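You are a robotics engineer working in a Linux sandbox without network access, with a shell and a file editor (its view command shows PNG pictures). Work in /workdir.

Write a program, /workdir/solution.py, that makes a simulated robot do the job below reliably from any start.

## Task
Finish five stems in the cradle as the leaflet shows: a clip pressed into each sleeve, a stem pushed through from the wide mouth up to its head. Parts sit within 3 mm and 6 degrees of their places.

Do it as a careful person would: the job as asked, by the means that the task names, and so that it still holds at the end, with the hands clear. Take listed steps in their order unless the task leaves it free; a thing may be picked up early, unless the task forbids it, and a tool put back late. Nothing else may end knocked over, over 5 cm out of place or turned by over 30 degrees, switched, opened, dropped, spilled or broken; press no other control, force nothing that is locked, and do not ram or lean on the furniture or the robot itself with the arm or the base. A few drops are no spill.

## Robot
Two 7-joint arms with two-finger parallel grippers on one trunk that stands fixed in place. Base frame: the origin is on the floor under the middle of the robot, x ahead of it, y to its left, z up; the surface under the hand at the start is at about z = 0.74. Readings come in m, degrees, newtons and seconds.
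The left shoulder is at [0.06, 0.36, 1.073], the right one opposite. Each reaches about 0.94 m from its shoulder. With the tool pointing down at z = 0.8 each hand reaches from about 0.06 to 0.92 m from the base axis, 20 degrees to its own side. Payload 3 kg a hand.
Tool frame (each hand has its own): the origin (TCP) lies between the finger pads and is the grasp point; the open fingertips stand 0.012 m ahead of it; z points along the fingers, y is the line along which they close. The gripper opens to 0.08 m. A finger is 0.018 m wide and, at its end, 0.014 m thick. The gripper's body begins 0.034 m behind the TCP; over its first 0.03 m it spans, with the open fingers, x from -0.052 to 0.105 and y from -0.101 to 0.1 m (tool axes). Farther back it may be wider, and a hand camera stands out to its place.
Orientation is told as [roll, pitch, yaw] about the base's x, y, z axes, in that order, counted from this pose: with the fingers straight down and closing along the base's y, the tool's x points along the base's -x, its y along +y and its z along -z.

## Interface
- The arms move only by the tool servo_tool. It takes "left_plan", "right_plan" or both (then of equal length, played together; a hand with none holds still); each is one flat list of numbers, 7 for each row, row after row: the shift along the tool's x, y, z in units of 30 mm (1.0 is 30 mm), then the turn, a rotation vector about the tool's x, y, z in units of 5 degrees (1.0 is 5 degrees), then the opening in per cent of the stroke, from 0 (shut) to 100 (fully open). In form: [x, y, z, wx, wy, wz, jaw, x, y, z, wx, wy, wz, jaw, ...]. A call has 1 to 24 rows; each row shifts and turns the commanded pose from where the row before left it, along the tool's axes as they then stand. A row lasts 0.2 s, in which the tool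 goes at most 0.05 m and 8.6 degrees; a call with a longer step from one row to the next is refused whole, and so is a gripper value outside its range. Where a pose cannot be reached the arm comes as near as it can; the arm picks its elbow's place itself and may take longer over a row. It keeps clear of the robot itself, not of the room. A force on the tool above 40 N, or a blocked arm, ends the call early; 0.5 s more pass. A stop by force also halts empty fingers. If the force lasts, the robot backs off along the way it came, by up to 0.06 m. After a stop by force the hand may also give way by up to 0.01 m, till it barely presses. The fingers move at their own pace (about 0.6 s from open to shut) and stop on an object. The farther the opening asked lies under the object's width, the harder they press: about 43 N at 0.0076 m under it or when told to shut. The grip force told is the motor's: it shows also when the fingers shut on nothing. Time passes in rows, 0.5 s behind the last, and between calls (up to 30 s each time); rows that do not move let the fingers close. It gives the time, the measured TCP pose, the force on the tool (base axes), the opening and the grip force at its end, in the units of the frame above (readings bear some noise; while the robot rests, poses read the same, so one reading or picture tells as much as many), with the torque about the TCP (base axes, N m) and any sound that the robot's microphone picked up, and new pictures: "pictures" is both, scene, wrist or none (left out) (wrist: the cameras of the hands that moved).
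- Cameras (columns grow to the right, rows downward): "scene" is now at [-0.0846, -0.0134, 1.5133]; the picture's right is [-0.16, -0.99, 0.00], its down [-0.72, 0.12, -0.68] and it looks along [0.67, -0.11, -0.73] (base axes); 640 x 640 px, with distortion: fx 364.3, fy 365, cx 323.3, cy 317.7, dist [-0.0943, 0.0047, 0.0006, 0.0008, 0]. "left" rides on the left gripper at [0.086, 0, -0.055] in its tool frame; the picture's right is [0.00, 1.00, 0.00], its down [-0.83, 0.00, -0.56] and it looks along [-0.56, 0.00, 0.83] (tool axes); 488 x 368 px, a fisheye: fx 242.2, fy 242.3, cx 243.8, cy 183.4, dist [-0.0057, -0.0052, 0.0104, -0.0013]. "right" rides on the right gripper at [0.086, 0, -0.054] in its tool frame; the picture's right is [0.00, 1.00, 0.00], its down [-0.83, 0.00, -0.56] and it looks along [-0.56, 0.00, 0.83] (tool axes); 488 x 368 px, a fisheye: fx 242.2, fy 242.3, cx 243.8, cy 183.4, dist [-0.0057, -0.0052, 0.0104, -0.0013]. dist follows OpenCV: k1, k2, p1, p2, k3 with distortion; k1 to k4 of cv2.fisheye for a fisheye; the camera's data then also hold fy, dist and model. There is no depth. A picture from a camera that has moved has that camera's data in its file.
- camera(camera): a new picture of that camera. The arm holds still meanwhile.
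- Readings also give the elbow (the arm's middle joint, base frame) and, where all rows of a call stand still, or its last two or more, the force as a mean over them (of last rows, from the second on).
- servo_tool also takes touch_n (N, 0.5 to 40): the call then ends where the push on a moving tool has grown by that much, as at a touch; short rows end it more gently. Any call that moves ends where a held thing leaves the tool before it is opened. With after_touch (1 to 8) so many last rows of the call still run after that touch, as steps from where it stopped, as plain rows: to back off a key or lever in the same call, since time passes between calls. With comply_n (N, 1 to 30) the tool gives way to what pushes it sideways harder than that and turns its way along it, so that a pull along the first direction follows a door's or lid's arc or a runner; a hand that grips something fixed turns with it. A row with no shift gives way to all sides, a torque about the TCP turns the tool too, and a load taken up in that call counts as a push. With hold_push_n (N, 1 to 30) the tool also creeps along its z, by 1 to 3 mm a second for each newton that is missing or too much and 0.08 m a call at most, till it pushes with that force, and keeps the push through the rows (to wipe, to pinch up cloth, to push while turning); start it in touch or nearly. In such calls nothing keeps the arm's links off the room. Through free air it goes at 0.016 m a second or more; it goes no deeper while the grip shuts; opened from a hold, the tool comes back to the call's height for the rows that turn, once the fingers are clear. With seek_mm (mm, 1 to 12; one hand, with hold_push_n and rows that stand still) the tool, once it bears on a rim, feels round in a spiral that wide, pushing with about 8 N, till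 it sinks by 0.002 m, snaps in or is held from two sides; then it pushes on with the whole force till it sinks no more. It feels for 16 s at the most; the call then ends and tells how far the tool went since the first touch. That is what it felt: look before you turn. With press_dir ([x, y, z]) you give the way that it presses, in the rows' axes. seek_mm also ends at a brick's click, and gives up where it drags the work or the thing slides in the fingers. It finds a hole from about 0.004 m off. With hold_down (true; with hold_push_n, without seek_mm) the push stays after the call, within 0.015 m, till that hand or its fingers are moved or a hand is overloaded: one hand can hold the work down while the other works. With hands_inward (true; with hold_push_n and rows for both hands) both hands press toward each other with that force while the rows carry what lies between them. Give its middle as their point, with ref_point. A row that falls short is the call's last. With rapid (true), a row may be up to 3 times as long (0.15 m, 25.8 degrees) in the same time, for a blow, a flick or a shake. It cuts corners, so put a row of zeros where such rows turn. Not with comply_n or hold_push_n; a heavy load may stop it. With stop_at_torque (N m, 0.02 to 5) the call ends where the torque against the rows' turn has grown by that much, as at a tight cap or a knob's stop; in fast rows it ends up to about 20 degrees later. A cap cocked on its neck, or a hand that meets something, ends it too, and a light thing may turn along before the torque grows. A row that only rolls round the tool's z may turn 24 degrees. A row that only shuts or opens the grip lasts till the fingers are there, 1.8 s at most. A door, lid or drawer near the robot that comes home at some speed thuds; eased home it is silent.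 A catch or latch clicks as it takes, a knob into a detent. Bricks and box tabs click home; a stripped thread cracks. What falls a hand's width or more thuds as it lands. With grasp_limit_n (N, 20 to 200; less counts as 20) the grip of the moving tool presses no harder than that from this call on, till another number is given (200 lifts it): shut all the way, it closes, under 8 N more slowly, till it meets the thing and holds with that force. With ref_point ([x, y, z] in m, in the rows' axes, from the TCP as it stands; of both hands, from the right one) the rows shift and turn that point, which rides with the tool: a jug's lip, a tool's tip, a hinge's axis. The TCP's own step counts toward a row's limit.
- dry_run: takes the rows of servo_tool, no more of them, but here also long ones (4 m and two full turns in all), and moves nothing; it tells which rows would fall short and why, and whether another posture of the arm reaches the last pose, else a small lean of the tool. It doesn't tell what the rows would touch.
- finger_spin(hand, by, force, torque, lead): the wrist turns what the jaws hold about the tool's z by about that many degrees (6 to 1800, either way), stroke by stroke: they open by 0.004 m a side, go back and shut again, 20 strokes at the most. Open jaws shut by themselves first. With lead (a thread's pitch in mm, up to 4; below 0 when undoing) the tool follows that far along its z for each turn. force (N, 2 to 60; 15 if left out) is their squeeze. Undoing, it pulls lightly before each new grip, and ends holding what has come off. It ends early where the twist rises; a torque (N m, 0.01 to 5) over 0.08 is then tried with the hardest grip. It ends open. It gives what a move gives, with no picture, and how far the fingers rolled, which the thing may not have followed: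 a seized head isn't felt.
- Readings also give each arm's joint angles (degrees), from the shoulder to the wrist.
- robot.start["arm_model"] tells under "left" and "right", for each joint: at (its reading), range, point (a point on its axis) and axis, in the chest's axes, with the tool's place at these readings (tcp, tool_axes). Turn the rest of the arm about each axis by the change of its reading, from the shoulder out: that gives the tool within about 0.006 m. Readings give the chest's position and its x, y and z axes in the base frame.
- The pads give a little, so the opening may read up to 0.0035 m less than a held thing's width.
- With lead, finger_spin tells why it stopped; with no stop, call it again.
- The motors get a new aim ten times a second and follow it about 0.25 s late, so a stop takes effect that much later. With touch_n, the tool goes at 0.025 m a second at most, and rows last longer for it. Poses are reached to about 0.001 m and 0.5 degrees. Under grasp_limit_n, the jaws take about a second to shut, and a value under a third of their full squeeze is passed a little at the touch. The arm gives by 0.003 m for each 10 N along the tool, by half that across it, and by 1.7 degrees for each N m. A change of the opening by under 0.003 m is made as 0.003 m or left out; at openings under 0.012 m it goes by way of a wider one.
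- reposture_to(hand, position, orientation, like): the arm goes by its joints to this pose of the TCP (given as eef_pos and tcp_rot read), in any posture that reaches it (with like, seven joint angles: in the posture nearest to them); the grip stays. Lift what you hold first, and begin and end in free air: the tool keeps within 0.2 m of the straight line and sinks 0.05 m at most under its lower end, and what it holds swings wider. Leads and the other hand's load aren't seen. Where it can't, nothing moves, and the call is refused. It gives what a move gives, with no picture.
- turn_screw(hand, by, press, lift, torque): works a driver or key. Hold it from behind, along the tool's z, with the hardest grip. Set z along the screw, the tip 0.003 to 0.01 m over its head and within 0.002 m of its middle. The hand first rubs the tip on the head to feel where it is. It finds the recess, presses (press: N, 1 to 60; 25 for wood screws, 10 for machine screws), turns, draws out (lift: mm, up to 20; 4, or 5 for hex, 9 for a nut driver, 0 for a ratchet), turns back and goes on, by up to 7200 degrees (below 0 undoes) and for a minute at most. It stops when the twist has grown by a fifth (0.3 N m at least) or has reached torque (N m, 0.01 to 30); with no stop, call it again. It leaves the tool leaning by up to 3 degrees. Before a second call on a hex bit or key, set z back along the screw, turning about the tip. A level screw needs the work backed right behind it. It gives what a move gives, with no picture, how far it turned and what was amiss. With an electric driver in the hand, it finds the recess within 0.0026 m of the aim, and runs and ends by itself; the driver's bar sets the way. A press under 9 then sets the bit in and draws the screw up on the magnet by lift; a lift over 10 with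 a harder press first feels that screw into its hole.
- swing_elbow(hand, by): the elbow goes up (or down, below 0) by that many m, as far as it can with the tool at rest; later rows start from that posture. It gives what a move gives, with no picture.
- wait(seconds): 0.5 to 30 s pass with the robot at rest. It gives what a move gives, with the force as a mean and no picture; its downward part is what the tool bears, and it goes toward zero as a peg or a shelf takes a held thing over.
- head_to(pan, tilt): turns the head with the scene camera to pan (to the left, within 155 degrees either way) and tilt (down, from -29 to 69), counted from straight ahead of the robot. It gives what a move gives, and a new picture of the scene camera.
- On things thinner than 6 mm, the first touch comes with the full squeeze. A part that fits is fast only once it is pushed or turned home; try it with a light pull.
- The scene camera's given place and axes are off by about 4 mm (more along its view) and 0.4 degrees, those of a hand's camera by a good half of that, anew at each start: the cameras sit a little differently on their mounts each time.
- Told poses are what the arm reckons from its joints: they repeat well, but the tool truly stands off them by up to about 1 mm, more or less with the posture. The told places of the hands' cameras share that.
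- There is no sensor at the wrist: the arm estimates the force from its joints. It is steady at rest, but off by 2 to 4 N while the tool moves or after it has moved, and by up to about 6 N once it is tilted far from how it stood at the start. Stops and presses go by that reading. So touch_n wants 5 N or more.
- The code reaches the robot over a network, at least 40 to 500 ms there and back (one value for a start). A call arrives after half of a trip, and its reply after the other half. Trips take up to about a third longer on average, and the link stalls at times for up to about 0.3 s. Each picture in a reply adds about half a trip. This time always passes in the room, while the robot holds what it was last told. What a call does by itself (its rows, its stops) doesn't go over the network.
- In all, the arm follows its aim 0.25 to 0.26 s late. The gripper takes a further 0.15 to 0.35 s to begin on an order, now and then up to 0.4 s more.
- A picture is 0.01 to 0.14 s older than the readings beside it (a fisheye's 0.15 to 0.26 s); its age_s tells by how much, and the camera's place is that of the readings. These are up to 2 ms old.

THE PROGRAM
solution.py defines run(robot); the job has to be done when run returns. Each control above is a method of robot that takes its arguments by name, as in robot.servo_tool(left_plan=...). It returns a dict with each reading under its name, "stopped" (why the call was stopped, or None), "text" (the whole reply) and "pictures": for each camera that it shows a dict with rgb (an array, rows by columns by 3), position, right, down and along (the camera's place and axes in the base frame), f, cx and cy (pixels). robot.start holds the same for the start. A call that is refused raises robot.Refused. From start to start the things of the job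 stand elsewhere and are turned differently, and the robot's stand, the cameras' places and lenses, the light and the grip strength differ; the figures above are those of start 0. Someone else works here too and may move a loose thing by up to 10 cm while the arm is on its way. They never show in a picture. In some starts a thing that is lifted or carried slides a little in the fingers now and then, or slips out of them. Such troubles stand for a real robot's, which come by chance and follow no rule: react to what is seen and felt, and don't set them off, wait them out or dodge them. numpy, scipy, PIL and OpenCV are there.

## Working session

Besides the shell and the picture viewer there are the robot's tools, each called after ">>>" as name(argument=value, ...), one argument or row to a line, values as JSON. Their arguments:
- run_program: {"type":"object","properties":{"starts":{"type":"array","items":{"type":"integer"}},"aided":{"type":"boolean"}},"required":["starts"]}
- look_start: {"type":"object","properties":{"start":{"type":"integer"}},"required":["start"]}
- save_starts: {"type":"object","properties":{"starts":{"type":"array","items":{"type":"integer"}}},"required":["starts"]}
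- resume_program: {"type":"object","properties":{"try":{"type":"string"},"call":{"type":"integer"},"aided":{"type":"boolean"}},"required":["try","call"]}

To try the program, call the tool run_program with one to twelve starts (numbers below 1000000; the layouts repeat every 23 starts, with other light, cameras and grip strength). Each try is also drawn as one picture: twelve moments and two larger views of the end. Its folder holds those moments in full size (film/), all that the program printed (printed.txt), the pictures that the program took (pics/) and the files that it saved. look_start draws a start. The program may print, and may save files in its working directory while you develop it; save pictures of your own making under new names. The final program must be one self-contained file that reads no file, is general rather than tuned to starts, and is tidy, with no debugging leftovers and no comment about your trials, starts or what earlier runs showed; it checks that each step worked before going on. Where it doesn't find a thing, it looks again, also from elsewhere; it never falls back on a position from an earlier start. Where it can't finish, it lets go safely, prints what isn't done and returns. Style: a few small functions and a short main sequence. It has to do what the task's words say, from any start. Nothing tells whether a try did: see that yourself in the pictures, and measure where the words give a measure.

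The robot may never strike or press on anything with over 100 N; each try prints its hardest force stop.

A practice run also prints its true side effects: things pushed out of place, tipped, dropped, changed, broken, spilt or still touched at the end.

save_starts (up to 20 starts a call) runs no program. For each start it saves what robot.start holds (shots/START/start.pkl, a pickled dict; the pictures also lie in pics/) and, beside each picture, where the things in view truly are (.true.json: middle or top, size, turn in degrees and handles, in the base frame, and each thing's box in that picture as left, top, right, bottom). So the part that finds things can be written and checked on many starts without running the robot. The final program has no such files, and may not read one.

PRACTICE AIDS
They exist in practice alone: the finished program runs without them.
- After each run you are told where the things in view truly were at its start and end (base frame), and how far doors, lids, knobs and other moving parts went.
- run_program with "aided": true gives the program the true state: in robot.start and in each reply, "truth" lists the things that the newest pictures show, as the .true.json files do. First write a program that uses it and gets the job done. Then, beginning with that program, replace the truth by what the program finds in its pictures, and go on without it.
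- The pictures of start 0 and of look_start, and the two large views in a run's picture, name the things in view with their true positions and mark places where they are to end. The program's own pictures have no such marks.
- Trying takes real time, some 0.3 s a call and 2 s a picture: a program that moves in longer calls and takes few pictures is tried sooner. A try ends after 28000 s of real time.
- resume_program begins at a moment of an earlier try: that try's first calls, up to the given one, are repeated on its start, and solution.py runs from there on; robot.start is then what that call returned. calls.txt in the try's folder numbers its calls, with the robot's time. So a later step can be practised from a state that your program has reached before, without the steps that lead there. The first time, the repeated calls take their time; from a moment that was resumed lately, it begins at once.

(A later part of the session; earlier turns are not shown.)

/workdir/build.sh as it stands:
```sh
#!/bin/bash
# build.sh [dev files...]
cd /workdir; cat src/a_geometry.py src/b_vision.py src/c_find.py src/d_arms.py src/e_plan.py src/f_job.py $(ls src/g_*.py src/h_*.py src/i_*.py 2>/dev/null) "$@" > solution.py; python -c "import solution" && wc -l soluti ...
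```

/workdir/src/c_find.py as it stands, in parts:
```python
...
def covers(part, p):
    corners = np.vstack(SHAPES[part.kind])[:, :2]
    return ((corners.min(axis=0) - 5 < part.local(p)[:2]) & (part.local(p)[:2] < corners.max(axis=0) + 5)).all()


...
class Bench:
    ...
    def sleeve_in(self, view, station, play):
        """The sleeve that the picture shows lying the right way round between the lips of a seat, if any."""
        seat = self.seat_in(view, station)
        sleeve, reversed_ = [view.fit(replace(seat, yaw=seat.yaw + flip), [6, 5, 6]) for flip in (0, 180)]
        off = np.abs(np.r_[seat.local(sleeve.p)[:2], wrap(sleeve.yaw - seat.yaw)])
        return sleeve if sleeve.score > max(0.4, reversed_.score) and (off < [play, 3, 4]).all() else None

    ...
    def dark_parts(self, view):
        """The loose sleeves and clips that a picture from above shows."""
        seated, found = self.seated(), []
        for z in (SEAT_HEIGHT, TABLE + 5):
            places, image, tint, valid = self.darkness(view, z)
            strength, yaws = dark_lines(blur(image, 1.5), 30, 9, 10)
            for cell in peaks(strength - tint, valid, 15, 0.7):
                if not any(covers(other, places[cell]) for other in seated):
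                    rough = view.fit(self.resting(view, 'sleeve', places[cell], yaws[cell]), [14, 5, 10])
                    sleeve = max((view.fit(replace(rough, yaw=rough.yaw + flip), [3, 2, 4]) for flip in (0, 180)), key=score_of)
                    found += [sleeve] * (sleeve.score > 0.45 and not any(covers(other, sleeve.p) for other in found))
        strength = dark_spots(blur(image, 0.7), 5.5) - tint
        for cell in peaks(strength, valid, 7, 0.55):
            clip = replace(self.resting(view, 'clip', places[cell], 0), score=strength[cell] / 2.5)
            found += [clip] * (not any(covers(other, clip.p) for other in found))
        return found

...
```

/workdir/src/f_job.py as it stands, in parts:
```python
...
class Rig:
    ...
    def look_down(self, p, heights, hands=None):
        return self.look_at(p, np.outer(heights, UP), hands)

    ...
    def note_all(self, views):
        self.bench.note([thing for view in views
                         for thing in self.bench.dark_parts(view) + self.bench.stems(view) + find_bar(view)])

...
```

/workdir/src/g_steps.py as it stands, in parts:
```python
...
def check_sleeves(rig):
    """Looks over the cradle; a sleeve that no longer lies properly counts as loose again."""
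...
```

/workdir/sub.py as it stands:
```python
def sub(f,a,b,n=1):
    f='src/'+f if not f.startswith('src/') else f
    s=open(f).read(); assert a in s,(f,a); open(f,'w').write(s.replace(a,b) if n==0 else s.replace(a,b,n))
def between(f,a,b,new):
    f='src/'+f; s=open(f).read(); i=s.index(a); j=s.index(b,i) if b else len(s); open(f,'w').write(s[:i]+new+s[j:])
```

```bash
cd /workdir && cat src/g_steps.py
```

```text
# ---------------------------------------------------------------- sleeves and clips

def inspect(rig, part, hands=None):
    """Looks closely at a part. Gives it as it lies now (None if it is gone) and the hand that saw it."""
    bench, kind = rig.bench, part.kind.split()[0]
    for _ in range(3):
        view = rig.look_down(part.p, [80, 95, 110, 130, 160, 200] if kind == 'clip' else [160, 190, 230], hands)
        bench.things = [thing for thing in bench.things if thing is not part]
        near = [seen for seen in (bench.dark_parts(view) if view else []) if seen.kind == kind and apart(seen.p, part.p) < 45]
        if not near:
            break
        seen = min(near, key=lambda seen: apart(seen.p, part.p) - 30 * seen.score)
        moved = apart(seen.p, part.p)
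        part = read_clip(view, seen, part.yaw) if kind == 'clip' else seen
        if part.score < 0.3:
            break
        bench.note([part])
        if moved < 12:
            return part, view.hand
    rig.note_all(filter(None, [rig.look_down(part.p, [230, 270])]))
    return None, None


def plan(rig, part, goals, hands, doubt):
    """The next move for a part: straight on if that is safe enough, else to a better place."""
    room = Room(rig.bench.heights(part), doubt)
    move = room.straight(hands, part, goals)
    if move.cost < 4:
        return move
    spots = rig.bench.free_spots(part)[:60:6]
    moves = [room.aside(sorted(rig.hands, key=lambda other: other is not hand), part, goals, spots) for hand in hands]
    move = min(moves + [replace(move, cost=move.cost + 2)], key=cost_of)
    if part.kind != 'sleeve' and move.cost > 9 - doubt:
        return min([replace(move, cost=move.cost + 3 + doubt)] + room.drag(hands, part), key=cost_of)
    return move


def take(rig, move):
    """Grips the part and lifts it; True if the jaws hold it."""
    hand, (p, angles) = move.hand, move.start
    if not rig.travel(hand, p, angles, jaw=move.grasp.opening) or not hand.lower(p):
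        return False
    hand.grip(0, grasp_limit_n=30)
    move.end[0][2] += hand.p[2] - p[2]
    hand.rise(25, step=10)
    if hand.holds():
        rig.bench.things.remove(move.part)
    return hand.holds()


def drag(rig, move):
    """Slides the part under the shut fingers' tip."""
    hand, (p, angles) = move.hand, move.start
    if rig.travel(hand, p, angles, jaw=0) and hand.lower(p):
        hand.rise(-3, step=1.5)
        hand.go(hand.aim + move.end[0] - p, step=4, rest=1)
        rig.bench.things.remove(move.part)
        rig.bench.note([move.goal])
    hand.rise(20, step=10)


def set_down(rig, move):
    rig.carry(move.hand, *move.end)
    move.hand.lower(move.end[0])
    move.hand.let_go()
    rig.bench.note([move.goal])


def fetch(rig, kind, goals):
    """Gets a part into a hand that can set it in one of the goals, moving it about first if need be."""
    bench, doubt, part = rig.bench, 0, None
    for attempt in range(20):
        if not bench.loose(kind):
            rig.note_all(rig.sweep(np.array([45, 100, 0]) * (-1) ** attempt, 190))
            continue
        part, seer = inspect(rig, part if part in bench.things else max(bench.loose(kind), key=score_of))
        move = part and plan(rig, part, goals, rig.hands, doubt)
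        if part and move.hand is not seer and move.cost < np.inf:
            part, seer = inspect(rig, part, [move.hand])
            move = part and plan(rig, part, goals, [seer], doubt)
        if not part:
            continue
        if move.cost < np.inf and move.grasp.opening == 0:
            drag(rig, move)
        elif move.cost == np.inf or not take(rig, move):
            doubt, part.score = doubt + 1, part.score / 2
        elif move.goal in goals:
            return move
        else:
            set_down(rig, move)
        part = move.goal
    raise Unfinished(f'no {kind} could be taken')


def in_hand(view, move):
    """The held part as the picture shows it; the jaws have centred it, so it can only be off to their side."""
    held = replace(move.goal, p=move.goal.p + view.tcp - move.end[0])
    return view.fit(held, [0, 5, 0])


def seat_sleeve(rig, stations):
    """Sets a sleeve in one of these stations, and sees that it lies there properly."""
    seats = [station.seat for station in stations]
    move = fetch(rig, 'sleeve', seats)
    hand, station = move.hand, stations[seats.index(move.goal)]
    rig.carry(hand, *move.end)
    view = hand.look()
    hand.lower(view.tcp + rig.bench.seat_in(view, station).p - in_hand(view, move).p)
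    hand.let_go()
    station.sleeve = rig.bench.sleeve_in(hand.look(), station, 1.6)
    if not station.sleeve:
        raise Mishap


def press_clip(rig, stations):
    """Presses a clip into the sleeve of one of these stations, till it is heard to snap in."""
    pockets = [pocket_of(station.sleeve) for station in stations]
    move = fetch(rig, 'clip', pockets)
    hand, (p, angles), station = move.hand, move.end, stations[pockets.index(move.goal)]
    rig.carry(hand, p + heading(angles[0]) * (22 - 29 * np.tan(np.radians(53 - angles[1]))), angles)
    view = hand.look()
    pocket, held = pocket_of(view.fit(station.sleeve, [3, 3, 2])), in_hand(view, move)
    for target in pocket.at([(0, 0, 0), (0, -1, 0), (0, 1, 0), (1.3, 0, 0), (-1.3, 0, 0)]):
        hand.settle(view.tcp + target - held.p + 3 * UP, 0.45)
        hand.rise(-3, step=1.5)
        station.clip = hand.press()
        if station.clip:
            return hand.let_go()
        hand.rise(3)
    raise Mishap


def lay_down(rig, hand):
    """Lays the sleeve or clip that a hand holds on a free spot of the table."""
    spots = rig.bench.free_spots(Thing('sleeve' if hand.gap > 13 else 'clip', hand.p, 0)) + 16 * UP
    costs = rig.room(hand).cost(hand, spots, np.tile(hand.angles, (len(spots), 1)), 80)
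    spot = spots[np.argmin(costs + np.arange(len(spots)) / 50)]
    if rig.travel(hand, spot, hand.angles):
        hand.lower(spot - 12 * UP)
    hand.let_go()


def check_sleeves(rig):
    """Looks over the cradle; a sleeve that no longer lies properly counts as loose again."""
    view = rig.look_down(rig.bench.stations[2].seat.p, [160, 190, 230])
    for station in rig.bench.stations if view else []:
        if station.sleeve and not station.stem:
            station.sleeve = rig.bench.sleeve_in(view, station, 2.4)
    rig.note_all(filter(None, [view]))


def recover(rig):
    """Lays down what a hand still holds, and looks round for what was laid down, lost or pushed aside."""
    hand = min(rig.hands, key=lambda hand: hand.p[2])
    if hand.holds():
        lay_down(rig, hand)
    rig.note_all(filter(None, [rig.look_down(np.r_[hand.p[:2], TABLE], [190, 230, 270])]))
    check_sleeves(rig)
```

```bash
cd /workdir && cat src/h_stems.py src/i_main.py src/z_dev.py; cat t22.py; cat sub.py
```

```text
# ---------------------------------------------------------------- stems

MOUTH, ALONG = np.array([-34.0, 0, 0]), np.array([1.0, 0, 0])


def look_at_stem(rig, hand, stem, along, sides):
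    """A picture of a place on a stem, with the camera so far to one of its sides."""
    view = rig.look_at(stem.at([along, 0, 0]), grid((0, 45, 90), sides, (135, 160)) @ turn('z', stem.yaw).T, [hand])
    if not view:
        raise Mishap
    return view


def meet(view, point, origin, normal):
    """Where the camera's ray through the point meets a plane."""
    return view.place + (point - view.place) * ((origin - view.place) @ normal) / ((point - view.place) @ normal)


def triangulate(above, side, shaft, point):
    """Where a point of a stem is that one view shows: the other view's line of the shaft tells its height."""
    line = side.fit(shaft, [0, 15, 7], side.unlike_stem)
    if line.score < 0.3:
        raise Mishap
    return meet(above, point, side.place, np.cross(line.p - side.place, heading(line.yaw)))


def plan_stem(rig, stem, sleeve, doubt):
    """The best grasp. Its goal is home, unless the arm's reach makes the hand let go short of that."""
    room = Room(rig.bench.heights(stem), doubt)
    stages = [(STEM_GRASPS, stem)] + [(STEM_HOLDS, stem_in(sleeve, short, -3)) for short in range(235, 110, -15)]
    home = room.cheapest([rig.right], stem, *stages, (STEM_HOLDS, stem_in(sleeve, 12)), (STEM_HOLDS, stem_in(sleeve, 0, 14)))
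    goal = stem_in(sleeve, 0, 1.5)
    moves = [replace(home, goal=goal, end=(home.end[0] + goal.p - home.goal.p, home.end[1]))]
    for short in (30, 45, 60, 75, 90, 105):
        move = room.cheapest([rig.right], stem, *stages, (STEM_HOLDS, stem_in(sleeve, short, -1.5)))
        moves.append(replace(move, cost=move.cost + 6 + (short / 70) ** 4))
    return min(moves, key=cost_of)


def choose_stem(rig, sleeve, doubt):
    """Looks at the loose stems afresh, and gives the one that is easiest to take, and its roll."""
    bench = rig.bench
    middle = np.median([stem.at([70, 0, 0]) for stem in bench.loose('stem')], axis=0)
    above = rig.look_down(middle + np.random.uniform(-15, 15, 3) * doubt, [200, 230, 260], [rig.right])
    bench.things = [thing for thing in bench.things if thing.kind != 'stem']
    bench.note(bench.stems(above, 0.52 - 0.04 * doubt) if above else [])
    if not bench.loose('stem'):
        return None, 0
    stem = min(bench.loose('stem'), key=lambda stem: min(plan_stem(rig, stem, sleeve, doubt).cost, 50)
               - stem.p[1] / 30 + 3 * doubt * np.random.random())
    side = look_at_stem(rig, rig.right, stem, 30, (-115, 115))
    stem.p = triangulate(above, side, Thing('shaft', stem.at([88, 0, 0]), stem.yaw), stem.p)
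    seen = fit_stem(side, fit_stem(side, stem, [14, 0, 0]), [2, 2, 1])
    stem.p = stem.at([stem.local(seen.p)[0], 0, (REST_HEIGHT - stem.p[2]) * (abs(REST_HEIGHT - stem.p[2]) < 2.5)])
    return (stem, roll_of(side, seen)) if seen.score > 0.4 else (None, 0)


def roll_stem(rig, stem, rolled):
    """Rolls a stem towards its freer side under the shut fingers' tip, till it next lies flat."""
    level_tip = PRESSES[PRESSES.cost == 0]
    others = [stem.local(other.p)[1] for other in rig.bench.loose('stem') if other is not stem]
    travel = 5.5 * (4 - rolled if min(others, key=abs, default=2 - rolled) < 0 else -(rolled or 4))
    stages = [(level_tip, replace(stem, p=stem.at([85, aside, 2.5]))) for aside in (-travel / 4, travel * 3 / 4)]
    move = Room(rig.bench.heights(stem)).cheapest([rig.right], stem, *stages)
    if move.cost < np.inf:
        drag(rig, replace(move, goal=stem))


def fetch_stem(rig, sleeve):
    """Gets a stem into the right hand, with its head flat between the jaws."""
    hand = rig.right
    for doubt in np.arange(0, 3, 0.25):
        if not rig.bench.loose('stem'):
            rig.note_all(rig.sweep(np.random.uniform(-40, 40, 3), 220))
            continue
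        stem, rolled = choose_stem(rig, sleeve, doubt)
        move = stem and plan_stem(rig, stem, sleeve, doubt)
        if stem and (rolled or move.cost == np.inf):
            roll_stem(rig, stem, rolled)
        elif stem and take(rig, move):
            if abs(hand.gap - 10.3) < 1.3:
                return move
            hand.lower(move.start[0])
            hand.let_go()
            rig.bench.note([stem])
            roll_stem(rig, stem, 2)
    raise Unfinished('no stem could be taken')


def swing_stem(hand, p, angles):
    """Lifts a stem till its cord hangs free, turns it clear of the leaflet, and lays the cord out on the way down to p."""
    high = np.r_[min(hand.aim[0], 660), hand.aim[1], TABLE + 175]
    turned = np.r_[hand.reach(high, angles)[1], angles[1:]]
    way = [(np.r_[hand.aim[:2], high[2]], hand.angles), (high, hand.angles), (high, turned),
           (np.r_[p[:2], high[2]] - 60 * heading(angles[0]), turned)]
    return (hand.follow(way, step=25, swing=4, rest=1) and hand.holds()
            and hand.go(p + 12 * UP, step=15, rest=1) and hand.lower(p))


def sight_tip(rig, expected, roll, sleeve):
    """Looks at the held stem with the other hand's camera: its tip's hinge and end, as they stand to the sleeve."""
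    above, side = [look_at_stem(rig, rig.left, expected, 200, sides) for sides in ((0, -20, 20), (-115, 115))]
    rig.park(rig.left)
    line = above.fit(Thing('shaft', expected.at([140, 0, 0]), expected.yaw), [0, 15, 5], above.unlike_stem)
    tip = max((above.fit(Thing('tip', line.at([63, 0, 0]), line.yaw + bend), [12, 0, 8], above.warmth)
               for bend in range(-60, 61, 12)), key=score_of)
    hinge, seen = triangulate(above, side, line, tip.p), above.fit(sleeve, [3, 3, 0])
    if min(line.score, tip.score, seen.score) < 0.3 or np.linalg.norm(hinge - expected.at([203, 0, 0])) > 22:
        raise Mishap
    end = meet(above, tip.at([22, 0, 0]), hinge, turn('ZX', [expected.yaw, roll])[:, 2])
    return np.array([hinge, end]) + sleeve.p - seen.p


def thread(rig, move, sleeve, ready):
    """Leads the held stem's hinged tip into the sleeve's mouth and pushes on; gives how far it stays short of home."""
    hand, forward = move.hand, heading(sleeve.yaw)
    hinge, end = sight_tip(rig, ready, move.end[1][2], sleeve)
    straighten = Rotation.align_vectors([forward], [hinge - ready.p])[0].as_matrix()
    angles, to_hand = angles_of(straighten @ attitude(hand.angles), hand.angles[0]), straighten @ (hand.p - hinge)
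    bent = unit(straighten @ (end - hinge)) @ turn('z', sleeve.yaw)
    way = to_hand + sleeve.at(MOUTH - np.array([30 * bent, 18 * bent, 16 * unit(bent + ALONG), 11 * ALONG, -25 * ALONG]))
    hand.go(way[0], angles, step=5)
    hand.settle(way[0], 0.6)
    lag = hand.aim - hand.p
    if hand.follow([(p + lag, angles) for p in way[1:]], step=3, touch_n=7):
        hand.go(to_hand + lag + move.goal.at([206, 0, 0]), touch_n=7)
    return (to_hand + stem_in(sleeve).at([203, 0, 0]) - hand.p) @ forward


def sight_head(rig, sleeve, short):
    """The stem that is in a sleeve, how far its head still is from the mouth, and whether it lies flat."""
    view = rig.look_down(stem_in(sleeve, short).at([15, 0, 0]), [120, 150, 190])
    seen, stem = view.fit(sleeve, [3, 3, 2]), stem_in(sleeve, short)
    for reach in ([20, 2, 0], [2, 2, 1]):
        stem = fit_stem(view, stem, reach, seen)
    if min(stem.score, seen.score) < 0.4 or apart(seen.p, sleeve.p) > 3.5:
        raise Unfinished('a stem is not seen to lie in its sleeve')
    return stem, -stem_in(seen).local(stem.p)[0], roll_of(view, stem) == 0


def push_home(rig, sleeve, stem):
    """Pushes the stem on with a fingertip, till its head is felt to meet the sleeve."""
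    behind = replace(stem, p=stem.at([-6, 0, 0]))
    move = Room(rig.bench.heights()).cheapest([rig.right, rig.left], stem, (PUSHES, behind), (PUSHES, stem_in(sleeve, 3)))
    hand, (p, angles) = move.hand, move.start
    if move.cost < np.inf and rig.travel(hand, p, angles, jaw=0) and hand.lower(p):
        hand.go(hand.aim + move.end[0] - p + 7 * heading(sleeve.yaw), touch_n=6)
        hand.go(hand.p - 3 * heading(sleeve.yaw))
        hand.rise(25, step=10)


def put_back(rig, move, start):
    """Draws a held stem out of the sleeve, and lays it where it was taken."""
    hand = move.hand
    if hand.holds():
        hand.go(np.r_[start[:2], hand.aim[2]], step=8)
        swing_stem(hand, *move.start)
    hand.let_go()
    rig.bench.note([move.part])


def release_stem(rig, move, sleeve, short):
    """Lets go of a threaded stem and gives it as it lies. If it has rolled over, it is gripped again."""
    hand, p, angles = move.hand, move.hand.p, move.hand.angles
    hand.grip(17)
    hand.go(hand.aim - 25 * hand.axes[:, 2], step=8)
    stem, left, flat = sight_head(rig, sleeve, short)
    if not flat:
        p = p + (short - left) * heading(sleeve.yaw)
        if rig.travel(hand, p, angles, jaw=19) and hand.lower(p):
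            hand.grip(0)
        raise Mishap
    return stem, left


def insert_stem(rig, stations):
    """Pushes a stem through the sleeve of the first of these stations, till its head is seen to be home."""
    sleeve = stations[0].sleeve
    move, ready = fetch_stem(rig, sleeve), stem_in(sleeve, 228)
    start = move.end[0] + ready.p - move.goal.p
    try:
        if not swing_stem(move.hand, start, move.end[1]):
            raise Mishap
        short = thread(rig, move, sleeve, ready)
        if short > 110 or not move.hand.holds():
            raise Mishap
        stem, short = release_stem(rig, move, sleeve, short)
    except Mishap:
        put_back(rig, move, start)
        raise
    for _ in range(3):
        if short > 1.3:
            push_home(rig, sleeve, stem)
            stem, short, _ = sight_head(rig, sleeve, 0)
    if short > 2:
        raise Unfinished('a stem does not go home')
    stations[0].stem = True


# ---------------------------------------------------------------- the job

STEPS = {'sleeve': seat_sleeve, 'clip': press_clip, 'stem': insert_stem}


def missing(bench):
    """For each kind of part that is not yet in everywhere, in the leaflet's order: the stations that lack it."""
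    lacking = {kind: [station for station in bench.stations if not getattr(station, kind)] for kind in STEPS}
    return {kind: stations for kind, stations in lacking.items() if stations}


def assemble(rig):
    mishaps = 0
    while todo := missing(rig.bench):
        kind = next(iter(todo))
        try:
            STEPS[kind](rig, todo[kind])
            if kind == 'clip' and kind not in missing(rig.bench):
                check_sleeves(rig)
        except Mishap:
            mishaps += 1
            if mishaps > 15:
                raise Unfinished(f'the {kind} step keeps going wrong')
            recover(rig)


def run(robot):
    rig = Rig(robot)
    try:
        rig.survey()
        assemble(rig)
    except Unfinished as trouble:
        undone = ', '.join(f'{len(stations)} {kind}(s)' for kind, stations in missing(rig.bench).items())
        print(f'Not finished: {trouble}. Not in place: {undone or "all parts"}.')
    for hand in sorted(rig.hands, key=lambda hand: hand.p[2]):
        if hand.holds():
            lay_down(rig, hand)
        rig.park(hand)


# ================================================================ DEV ONLY
import pickle, time, base64, zlib
np.set_printoptions(precision=1, suppress=True, linewidth=170)
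DEV = dict(calls=0, truth=[], log=[], views=[], notes=[])
def note(*a):
    DEV['notes'].append(f"[{DEV['calls']}] " + ' '.join(map(str, a)))
def say(*a):
    note(*a); print(DEV['notes'][-1])
class Proxy:
    def __init__(self, robot):
        self.r = robot; self.start = robot.start; self.Refused = robot.Refused
    def __getattr__(self, name):
        f = getattr(self.r, name)
        def call(**k):
            reply = f(**k); DEV['calls'] += 1
            if name == 'camera':
                DEV['truth'] = reply.get('truth') or []
                DEV['views'].append(dict(call=DEV['calls'], hand=k['camera'], truth=DEV['truth'], tag=DEV.get('tag')))
            else:
                h = 'left' if 'left_plan' in k else 'right'
                heard = [l for l in reply['text'].split('\n') if 'heard' in l or 'reach' in l]
                note(h[0], len(k.get(h + '_plan', [])) // 7, np.array(reply[h + '_eef_pos']) * 1000, np.array(reply[h + '_tcp_rot']), 'F', np.array(reply[h + '_contact_force']),
                     'gap %.1f' % (reply[h + '_finger_gap'] * 1000), {a: b for a, b in k.items() if 'plan' not in a} or '', reply['stopped'] or '', heard or '')
            return reply
        return call
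TRUE_NAME = dict(slee='bare sleeve', clip='roller clip', stem='bare stem')
def true_of(part):
    ts = [t for t in DEV['truth'] if t['name'] == TRUE_NAME[part.kind[:4]]]
    if not ts: return None
    mid = part.at([101.5, 0, 0]) if part.kind == 'stem' else part.p
    t = min(ts, key=lambda t: apart(np.array(t['centre']) * 1000, mid))
    return Thing(part.kind, np.array(t['centre']) * 1000, t['yaw'], t)
def versus(part):
    t = true_of(part)
    if t is None: return f'{part.kind} {part.p} {part.yaw:.0f} s{part.score:.2f} no truth'
    return f'{part.kind} {part.p} {part.yaw:.0f} s{part.score:.2f} err {part.p - t.p} {wrap(part.yaw - t.yaw):.0f}'
_look = Hand.look
def _logged_look(self):
    v = _look(self); DEV['views'][-1].update(gap=self.gap, offset=self.camera_offset, camera_place=self.camera_place, camera_axes=self.camera_axes); return v
Hand.look = _logged_look
def dump():
    open('notes.txt', 'w').write('\n'.join(DEV['notes'])); pickle.dump(DEV['views'], open('views.pkl', 'wb'))
def traced(name, describe, loud=False, tag=None):
    f = globals()[name]
    def g(*a, **k):
        if tag: DEV['tag'] = tag(*a)
        t0 = time.time()
        try: r = f(*a, **k)
        except Mishap: say('## MISHAP in', name); raise
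        (say if loud else note)('##', name, describe(r, *a), f'{time.time() - t0:.0f}s')
        if tag: DEV['tag'] = None
        return r
    globals()[name] = g
traced('inspect', lambda r, rig, part, *a: versus(r[0]) + ' ' + r[1].name if r[0] else f'GONE {part.kind} {part.p} {part.score:.2f}', tag=lambda rig, part, *a: part.kind[:4])
traced('plan', lambda m, rig, part, goals, *a: f'{m.cost:.1f} {m.hand.name} {m.grasp.angles} o{m.grasp.opening:.0f} -> {"GOAL" if m.goal in goals else m.goal.kind} {m.goal.p} {m.goal.yaw:.0f}')
traced('take', lambda r, rig, m: f'{r} gap {m.hand.gap:.1f}')
traced('in_hand', lambda r, view, m: versus(r) + f' shift {m.goal.local(r.p - view.tcp + m.end[0])}')
traced('seat_sleeve', lambda r, rig, ss: ' '.join(f'{versus(s.sleeve)} true {true_of(s.sleeve) and true_of(s.sleeve).p}' for s in ss if s.sleeve))
traced('press_clip', lambda r, rig, ss: ' '.join(f'snap {s.seat.p}' for s in ss if s.clip))
traced('insert_stem', lambda *a: 'done')
traced('recover', lambda *a: '')
traced('check_sleeves', lambda r, rig: str([s.sleeve and s.seat.local(s.sleeve.p)[:2].round(1).tolist() for s in rig.bench.stations]))
STEPS.update(sleeve=seat_sleeve, clip=press_clip, stem=insert_stem)
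def tr(name, near):
    ts = [t for t in DEV['truth'] if t['name'] == name]
    if not ts: return 'none'
    t = min(ts, key=lambda t: np.linalg.norm(np.array(t.get('pivot', t['centre'])) * 1000 - near))
    return f"{np.array(t['pivot']) * 1000} bend {t['now']} ax {t['axis']}" if 'pivot' in t else f"{np.array(t['centre']) * 1000} y{t['yaw']} t{t['tilt']} z{t['foot_top_z']}"
def allstems():
    return ' | '.join(f"{(np.array(t['centre'])*1000).round().astype(int)} y{t['yaw']:.0f} t{t['tilt']}" for t in sorted([t for t in DEV['truth'] if t['name'] == 'bare stem'], key=lambda t: -t['centre'][1]))
traced('choose_stem', lambda r, rig, *a: f"n{len(rig.bench.loose('stem'))} " + (f"mid {r[0].at([101.5, 0, 0])} {r[0].yaw:.1f} s{r[0].score:.2f} rolled {r[1]}" if r[0] else 'NONE') + f" true {allstems()}", tag=lambda *a: 'stem')
traced('fetch_stem', lambda m, rig, sl: f"{m.cost:.1f} {m.end[1]} short {-stem_in(sl).local(m.goal.p)[0]:.0f}")
traced('roll_stem', lambda r, rig, s, n: f'{n}')
traced('put_back', lambda *a: '')
traced('swing_stem', lambda r, *a: f'{r}')
traced('thread', lambda r, *a: f'{r}')
traced('sight_tip', lambda r, *a: f"{r[0]} {r[1]} true {tr('white tip', r[0])} | {tr('bare stem', a[1].at([101, 0, 0]))} | {tr('bare sleeve', a[3].p)}", tag=lambda *a: 'held')
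traced('sight_head', lambda r, rig, sl, *a: f"short {r[1]:.1f} flat {r[2]} mid {r[0].at([101.5, 0, 0])} {r[0].yaw:.1f} s{r[0].score:.2f} true {tr('bare stem', r[0].at([101.5, 0, 0]))} sleeve {tr('bare sleeve', sl.p)}", tag=lambda *a: 'head')
def checkpoint(rig):
    B = rig.bench; tup = lambda t: t and (t.kind, t.p, float(t.yaw), float(t.score))
    st = dict(hands=[{k: v for k, v in h.__dict__.items() if k != 'robot'} for h in rig.hands], cradle=tup(B.cradle),
              things=list(map(tup, B.things)), stations=[(tup(s.seat), tup(s.sleeve), s.clip, s.stem) for s in B.stations], leaflet=B.leaflet, fixed=B.fixed, in_the_way=B.in_the_way, calls=DEV['calls'])
    open(f"cp_{DEV['calls']}.txt", 'w').write(base64.b64encode(zlib.compress(pickle.dumps(st), 9)).decode())
def restore(robot, text):
    st = pickle.loads(zlib.decompress(base64.b64decode(text))); rig = Rig.__new__(Rig); rig.hands = []
    for d in st['hands']:
        h = Hand.__new__(Hand); h.snaps = 0; h.__dict__.update(d); h.robot = robot; rig.hands.append(h)
    rig.left, rig.right = rig.hands; rig.bench = B = Bench(); B.cradle = Thing(*st['cradle']); DEV['calls'] = st['calls']
    B.things = [Thing(*t) for t in st['things']]
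    if 'stations' in st: B.stations = [Station(Thing(*a), b and Thing(*b), c, d) for a, b, c, d in st['stations']]
    else:
        sl = sorted([Thing(*t) for t in st['seated'] if t[0] == 'sleeve'], key=lambda t: -t.p[0])
        B.stations = [Station(Thing('sleeve', B.cradle.at([x, 0, 35.5]), B.cradle.yaw + 90), replace(s, p=s.p + 0.5 * UP), True) for x, s in zip((90, 45, 0, -45, -90), sl)]
    B.leaflet, B.fixed, B.in_the_way = st['leaflet'], st['fixed'], st['in_the_way']
    return rig

_missing = missing
def missing(bench):
    if 'rig' in DEV and not any(h.holds() for h in DEV['rig'].hands) and DEV.get('cp') != DEV['calls']: checkpoint(DEV['rig']); DEV['cp'] = DEV['calls']
    return _missing(bench)
_Rig_init = Rig.__init__
def _init(self, robot):
    if 'CP' in globals():
        self.__dict__.update(restore(robot, CP).__dict__); self.survey = lambda: None
        for k in self.hands: k.read(robot.start); k.sync()
    else: _Rig_init(self, robot)
    DEV['rig'] = self
Rig.__init__ = _init
_run = run
def run(robot):
    t0 = time.time()
    try: _run(Proxy(robot))
    finally:
        if DEV.get('final', True) and 'rig' in DEV:
            try:
                DEV['rig'].look_down(DEV['rig'].bench.cradle.at([0, 30, 0]), [220, 250]); DEV['rig'].park(DEV['rig'].left); DEV['rig'].park(DEV['rig'].right)
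                for n in ('bare sleeve', 'roller clip', 'bare stem'):
                    note('## END', n, ' | '.join(f"{(np.array(t['centre'])*1000).round().astype(int)} y{t['yaw']:.0f} t{t['tilt']}" for t in sorted([t for t in DEV['truth'] if t['name'] == n], key=lambda t: -t['centre'][0])))
            except Exception as e: note('## END failed', e)
        say('## real', int(time.time() - t0)); dump()
_press = Hand.press
def _logged_press(self):
    p0 = self.p; r = _press(self); note('## press', r, p0); return r
Hand.press = _logged_press
traced('drag', lambda r, rig, m: '')
from tv import *
import sys
for run,s in (('030_start2',2),('030_start0',0),('030_start6',6),('030_start14',14),('022_start3',3)):
    vs=runviews('runs/'+run); B=Bench(); B.furnish(Thing('cradle',np.array([770,-67+OFF[s],740.]),0),[rv(vs[0])]); B.leaflet[:]=TABLE
    for i,l in enumerate(vs):
        post = i>0 and 60<vs[i-1]['gap']<72; last = i==len(vs)-1
        if not(post or last): continue
        v=rv(l); T=[t for t in truth(l,'bare sleeve') if t.p[2]>765]; txt=f"{s:2d} {l['call']:3d} "
        for st in B.stations:
            if post and apart(st.seat.p,v.tcp)>25: continue
            seat=B.seat_in(v,st); a,b=[v.fit(replace(seat,yaw=seat.yaw+f),[6,5,6]) for f in (0,180)]
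            t=min(T,key=lambda t:apart(t.p,st.seat.p))
            txt+=f"| {seat.local(a.p)[:2]} true {st.seat.local(t.p)} s{a.score:.2f}/{b.score:.2f} "
        print(txt)
        if last or i%3==0:
            print('      on block:',[(p.p.round().tolist(),round(p.yaw),round(float(p.score),2)) for p in B.dark_parts(v) if p.p[2]>770], 'true',len(T))
for d,calls in (('032_start14',(506,517,521,524,475)),('034_start14',(471,474,507,518,528)),('031_start14',(521,524))):
    for l in runviews('runs/'+d):
        if l['call'] in calls:
            v=rv(l); txt=''
            for t in l['truth']:
                if t['name']=='bare stem':
                    s=Thing('stem',np.array(t['centre'])*1000-101.5*heading(t['yaw']),t['yaw'])
                    if not v.shows(s.p[None]).all() or np.linalg.norm(s.p-v.place)>225: continue
                    s=fit_stem(v,s,[2,2,1],Thing('sleeve',np.array([860,-16,775.]),90) if s.p[2]>770 else None); lp=s.local(v.place)
                    txt+=f" | t{t['tilt']} v{np.degrees(np.arctan2(lp[1],lp[2])):.0f} s{s.score:.2f} -> {roll_of(v,s)}"
            print(d[:3],l['call'],txt)
def sub(f,a,b,n=1):
    f='src/'+f if not f.startswith('src/') else f
    s=open(f).read(); assert a in s,(f,a); open(f,'w').write(s.replace(a,b) if n==0 else s.replace(a,b,n))
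def between(f,a,b,new):
    f='src/'+f; s=open(f).read(); i=s.index(a); j=s.index(b,i) if b else len(s); open(f,'w').write(s[:i]+new+s[j:])
```

```bash
cd /workdir && python - <<'E'
from sub import *
sub('c_find.py','''                    found += [sleeve] * (sleeve.score > 0.45 and not any(covers(other, sleeve.p) for other in found))
''','''                    if sleeve.score > 0.45 and not any(covers(other, sleeve.p) for other in found):
                        found.append(sleeve)
''')
sub('c_find.py','''            found += [clip] * (not any(covers(other, clip.p) for other in found))
''','''            if not any(covers(other, clip.p) for other in found):
                found.append(clip)
''')
E
./build.sh && python t22.py; cat tv.py dev.py
```

```text
1346 solution.py
 2  54 | [-2.8  1.8] true [-3.  -0.   1.5] s0.58/0.35 
 2  78 | [-2.4  2.1] true [-3.  -0.   1.5] s0.58/0.34 
 2 100 | [-2.2  2.2] true [-1.  -0.  18.5] s0.34/0.27 
      on block: [([859.0, 80.0, 776.0], 90, 0.59)] true 3
 2 119 | [-3.3  1.6] true [-2.   1.  18.5] s0.31/0.23 
 2 161 | [-1.2 -0.7] true [-2.  -0.   1.5] s0.71/0.47 
 2 675 | [0. 0.] true [-3.  -0.   1.5] s0.00/0.00 | [0. 0.] true [-2.   1.  18.5] s0.00/0.00 | [-4.  -6.5] true [ -2.  -44.   18.5] s0.57/0.53 | [-3.1 -6.6] true [-2.  45.   1.5] s0.09/0.09 | [-1.8 -0.9] true [-2.  -0.   1.5] s0.71/0.55 
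      on block: [([681.0, 81.0, 776.0], 92, 0.72)] true 5
 0  51 | [3.  0.9] true [2.  0.  1.5] s0.61/0.36 
 0  98 | [ 1.2 -1.9] true [1.  0.  0.5] s0.57/0.39 
 0 120 | [1.2 0.3] true [1.  0.  0.5] s0.61/0.40 
 0 149 | [1.1 0.4] true [1.  0.  0.5] s0.64/0.39 
 0 191 | [ 1.3 -1.2] true [1.  0.  0.5] s0.58/0.38 
      on block: [([772.0, -65.0, 776.0], 91, 0.67), ([681.0, -66.0, 776.0], 91, 0.59), ([727.0, -66.0, 776.0], 90, 0.62)] true 5
 0 411 | [0. 0.] true [1.  0.  0.5] s0.00/0.00 | [ 1.7 -2.7] true [ 1.  -1.   0.5] s0.63/0.43 | [ 1.5 -1.8] true [1.  0.  0.5] s0.62/0.40 | [ 1.7 -1.8] true [1.  0.  0.5] s0.62/0.42 | [ 1.6 -2.2] true [ 1.  -1.   0.5] s0.64/0.54 
      on block: [([818.0, -65.0, 776.0], 90, 0.64), ([682.0, -65.0, 776.0], 91, 0.63), ([727.0, -65.0, 776.0], 91, 0.63), ([772.0, -65.0, 776.0], 90, 0.62)] true 5
 6  50 | [ 1.4 -0.9] true [1.  0.  0.5] s0.52/0.42 
 6  70 | [ 3.2 -0.9] true [2.  0.  1.5] s0.64/0.46 
 6 103 | [ 1.5 -0.2] true [1.  0.  0.5] s0.54/0.42 
      on block: [([815.0, 35.0, 776.0], 90, 0.54), ([861.0, 35.0, 776.0], 90, 0.46)] true 3
 6 140 | [ 1.4 -0.7] true [1.  0.  0.5] s0.55/0.43 
 6 158 | [4.  0.6] true [3.  0.  1.5] s0.56/0.37 
 6 438 | [ 0.5 -1.3] true [1.  0.  0.5] s0.62/0.48 | [ 0.6 -0.4] true [0.  0.  0.5] s0.62/0.44 | [ 1.2 -0.1] true [1.  0.  0.5] s0.60/0.40 | [7.2 0.2] true [ 6.  -1.   2.5] s0.56/0.42 | [1.8 1.6] true [1.  0.  0.5] s0.51/0.49 
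      on block: [([725.0, 39.0, 776.0], 89, 0.57), ([770.0, 33.0, 776.0], 90, 0.6), ([815.0, 33.0, 776.0], 90, 0.62), ([678.0, 34.0, 776.0], 90, 0.51), ([861.0, 33.0, 776.0], 90, 0.62)] true 5
14  78 | [0.6 0.4] true [-1.  -0.   0.5] s0.62/0.44 
14 118 | [ 1.  -0.6] true [0.  0.  0.5] s0.55/0.45 
      on block: [([815.0, -18.0, 776.0], 90, 0.55), ([861.0, -18.0, 776.0], 90, 0.5)] true 2
14 140 | [0.6 0. ] true [0.  0.  0.5] s0.51/0.40 
      on block: [([861.0, -18.0, 776.0], 90, 0.59), ([770.0, -18.0, 776.0], 90, 0.51), ([816.0, -18.0, 776.0], 90, 0.52)] true 3
14 160 | [ 0.5 -0.8] true [-1.  -0.   0.5] s0.53/0.44 
      on block: [([816.0, -18.0, 776.0], 90, 0.56), ([726.0, -18.0, 776.0], 90, 0.53), ([771.0, -18.0, 776.0], 90, 0.5)] true 4
14 188 | [0.3 0.5] true [0.  0.  0.5] s0.50/0.40 
14 470 | [0. 0.] true [-1.  -0.   0.5] s0.00/0.00 | [ 0.6 -1.7] true [-1.  -0.   0.5] s0.55/0.42 | [ 0.7 -1. ] true [0.  0.  0.5] s0.54/0.38 | [ 0.7 -0.5] true [0.  0.  0.5] s0.56/0.42 | [0.7 0.5] true [0.  0.  0.5] s0.54/0.48 
      on block: [([817.0, -18.0, 776.0], 90, 0.55), ([679.0, -18.0, 776.0], 90, 0.54), ([771.0, -18.0, 776.0], 90, 0.54), ([725.0, -18.0, 776.0], 90, 0.56)] true 5
 3  53 | [0.5 1.8] true [0.  0.  0.5] s0.56/0.45 
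 3  78 | [1.4 0.2] true [1.  0.  0.5] s0.71/0.51 
 3 133 | [1.3 2.2] true [1.  1.  0.5] s0.58/0.41 
 3 155 | [1.1 2.1] true [0.  0.  0.5] s0.58/0.39 
 3 210 | [1.6 2.1] true [1.  1.  0.5] s0.56/0.41 
      on block: [([814.0, 34.0, 776.0], 90, 0.64), ([678.0, 35.0, 776.0], 90, 0.62), ([723.0, 34.0, 776.0], 90, 0.56), ([768.0, 33.0, 776.0], 90, 0.57)] true 5
 3 577 | [0. 0.] true [0.  0.  0.5] s0.00/0.00 | [0. 0.] true [0.  0.  0.5] s0.00/0.00 | [0. 0.] true [0.  0.  0.5] s0.00/0.00 | [0. 0.] true [1.  0.  0.5] s0.00/0.00 | [0. 0.] true [1.  0.  0.5] s0.00/0.00 
      on block: [] true 5
032 475  | t0 v-41 s0.42 -> 0 | t0 v-32 s0.56 -> 0 | t0 v-20 s0.54 -> 0 | t0 v-6 s0.59 -> 0 | t0 v8 s0.57 -> 0
032 506  | t0 v1 s0.62 -> 0
032 517  | t0 v1 s0.61 -> 0
032 521  | t135 v-5 s0.64 -> 3 | t0 v13 s0.64 -> 0 | t0 v25 s0.61 -> 0 | t45 v39 s0.41 -> 3
032 524  | t135 v-42 s0.39 -> 3 | t0 v-31 s0.52 -> 0 | t0 v-19 s0.53 -> 0 | t45 v2 s0.67 -> 3
034 471  | t0 v-20 s0.54 -> 0 | t0 v-11 s0.65 -> 0 | t0 v-1 s0.67 -> 0 | t0 v9 s0.69 -> 0 | t0 v19 s0.68 -> 0
034 474  | t0 v-40 s0.42 -> 0 | t0 v-31 s0.52 -> 0 | t0 v-19 s0.53 -> 0 | t0 v-5 s0.58 -> 0 | t0 v10 s0.53 -> 0
034 507  | t45 v1 s0.62 -> 3
034 518  | t45 v1 s0.65 -> 3
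034 528  | t45 v1 s0.68 -> 3
031 521  | t0 v-3 s0.66 -> 0 | t90 v5 s0.50 -> 2 | t0 v26 s0.61 -> 0 | t0 v36 s0.57 -> 0
031 524  | t0 v-42 s0.34 -> 0 | t90 v-37 s0.53 -> 1 | t0 v-20 s0.51 -> 0 | t0 v-7 s0.59 -> 0
from dev import *
import time,types
exec(''.join(open(f).read() for f in ['src/a_geometry.py','src/b_vision.py']+(['src/c_find.py'] if os.path.exists('src/c_find.py') else [])))
np.set_printoptions(precision=1,suppress=True,linewidth=170)
OFFS=pickle.load(open('tmp/offs.pkl','rb'))
_st={}
def fakehand(s,name,gap,off=None):
    if s not in _st: _st[s]=pickle.load(open(f'shots/{s}/start.pkl','rb'))
    st=_st[s]; p=np.array(st[name+'_eef_pos'])*1000; R=turn('xyz',st[name+'_tcp_rot'])@FINGERS_DOWN
    cp,ca=camera_pose(st['pictures'][name])
    return types.SimpleNamespace(camera_place=R.T@(cp-p),camera_axes=ca@R,gap=gap,camera_offset=OFFS[s,name] if off is None else off)
def mk(s,l,off=None): return View(l['pic'],fakehand(s,l['hand'],l['gap'],off))
def truth(l,name): return [Thing(name,np.array(t['centre'])*1000,t['yaw']) for t in l['truth'] if t['name']==name]
def rv(l): return View(loadpic(l['file']),types.SimpleNamespace(camera_place=l['camera_place'],camera_axes=l['camera_axes'],gap=l['gap'],camera_offset=l['offset']))
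def patch(v,t,z,half=11,res=0.1,gamma=0.55):
    u=np.arange(-half,half,res); pl=t.at(level(-u,-u,0)); pl[...,2]=z
    im=cv2.remap(v.picture['rgb'],v.project(pl).astype(np.float32),None,cv2.INTER_CUBIC)[...,::-1]
    return (255*(im/255.)**gamma).astype(np.uint8).copy()
def sheet(ims,cols,out='tmp/m.png'):
    ims=list(ims)
    while len(ims)%cols: ims.append(ims[0]*0)
    cv2.imwrite(out,np.vstack([np.hstack(ims[i:i+cols]) for i in range(0,len(ims),cols)]))
def label(im,txt): cv2.putText(im,txt,(2,12),0,0.42,(0,255,255),1); return im
import pickle,glob,json,numpy as np,cv2,os
def rundir(s): return f'runs/018_start{s}' if s<12 else f'runs/019_start{s}'
def loadpic(f):
    c=json.load(open(f.replace('.png','.json'))); c['rgb']=cv2.imread(f)[...,::-1].copy(); return c
def survey(s):
    log=pickle.load(open(rundir(s)+'/log.pkl','rb'))
    fs=sorted(f for f in glob.glob(rundir(s)+'/pics/*.png') if not f.split('/')[-1].startswith('000'))
    for l,f in zip(log,fs): l['file']=f; l['pic']=loadpic(f)
    return log
def things(s):
    out={}
    for l in pickle.load(open(rundir(s)+'/log.pkl','rb')):
        for t in l['truth']:
            if 'centre' in t and 'yaw' in t: out[(t['name'],)+tuple(np.round(t['centre'],2) if t['name']!='roller clip' else t['centre'])]=t
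    return list(out.values())
OFF=[0,50,150,100,0,100,100,50,0,100,0,100,0,100,50,150,100,100,100,100,150,100,150]
def runviews(d):
    vs=pickle.load(open(d+'/views.pkl','rb'))
    fs=sorted((f for f in glob.glob(d+'/pics/*.png') if not f.split('/')[-1].startswith('000') and 'scene' not in f),key=lambda f:int(f.split('/')[-1].split('_')[0]))
    for l,f in zip(vs,fs[-len(vs):]): l['file']=f
    return vs
```

```bash
cd /workdir && python - <<'E'
from sub import *
between('g_steps.py','def check_sleeves','def recover','''def check_sleeves(rig):
    """Looks over the cradle. A sleeve that a second, closer look does not show to lie properly counts as loose again."""
    bench = rig.bench
    overview = rig.look_down(bench.stations[2].seat.p, [160, 190, 230])
    for station in bench.stations:
        if station.sleeve and not station.stem:
            seen = overview and bench.sleeve_in(overview, station, 2.4)
            if not seen and (close := rig.look_down(station.seat.p, [130, 160, 200])):
                station.sleeve = bench.sleeve_in(close, station, 2.4)
                rig.note_all([close])
    rig.note_all(filter(None, [overview]))


''')
E
./build.sh src/z_dev.py tmp/cp.py
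```

```text
1478 solution.py
```

>>> resume_program(
  try="030_start14",
  call=467,
  aided=true,
)

```text
start 14: the program ran to its end; ended at 1167 s after 204 calls; force stops 0; side effects: none; picture: runs/035_start14/film.png
truly, at the start (base frame, m): bare sleeve middle [0.636, 0.308, 0.748], turned -83.0 degrees; bare stem middle [0.797, -0.199, 0.755], turned -2.0 degrees; bare sleeve middle [0.802, 0.303, 0.748], turned -13.0 degrees; bare stem middle [0.794, -0.234, 0.755], turned -4.0 degrees; bare sleeve middle [0.776, 0.23, 0.748], turned -167.0 degrees; bare stem middle [0.791, -0.27, 0.755], turned -5.0 degrees; bare sleeve middle [0.562, 0.282, 0.748], turned 43.0 degrees; bare stem middle [0.787, -0.306, 0.755], turned -6.0 degrees; bare sleeve middle [0.874, 0.226, 0.748], turned -143.0 degrees; bare stem middle [0.784, -0.341, 0.755], turned -8.0 degrees; tied white cord middle [0.633, -0.199, 0.745]; tied white cord middle [0.629, -0.231, 0.745]; tied white cord middle [0.625, -0.266, 0.745]; tied white cord middle [0.621, -0.301, 0.744]; tied white cord middle [0.617, -0.333, 0.744]; clip bar middle [0.597, 0.033, 0.746], turned -90.0 degrees
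truly, at the end (base frame, m): bare sleeve middle [0.725, -0.017, 0.776], turned 90.0 degrees; bare stem middle [0.797, -0.196, 0.755], turned -2.0 degrees; bare sleeve middle [0.768, -0.017, 0.777], turned 90.0 degrees; bare stem middle [0.86, 0.035, 0.774], turned 90.0 degrees; bare sleeve middle [0.68, -0.017, 0.776], turned 90.0 degrees; bare stem middle [0.815, 0.035, 0.774], turned 91.0 degrees; bare sleeve middle [0.815, -0.016, 0.776], turned 90.0 degrees; bare stem middle [0.769, 0.034, 0.775], turned 89.0 degrees; bare sleeve middle [0.86, -0.016, 0.776], turned 90.0 degrees; bare stem middle [0.783, -0.333, 0.755], turned -7.0 degrees; roller clip middle [0.68, -0.015, 0.784], turned 91.0 degrees; roller clip middle [0.725, -0.015, 0.784], turned 90.0 degrees; roller clip middle [0.86, -0.014, 0.784], turned 91.0 degrees; roller clip middle [0.762, -0.015, 0.783], turned 90.0 degrees; roller clip middle [0.815, -0.014, 0.784], turned 92.0 degrees; flat brown box right lid wing middle [0.615, 0.55, 0.741], turned to 0.0 degrees (shut 90.0, open 0.0)
truly, parts that move: flat brown box right lid wing turns from 90 (shut) to 0 (open) degrees: 0 at the start, 0 to 0 on the way, 0 at the end; white tip turns from 0 (shut) to 90 (open) degrees: 8 at the start, -16.3 to 30 on the way, -6.6 at the end
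[509] ## MISHAP in insert_stem
Not finished: a stem is not seen to lie in its sleeve. Not in place: 3 stem(s).
[671] ## real 416
```

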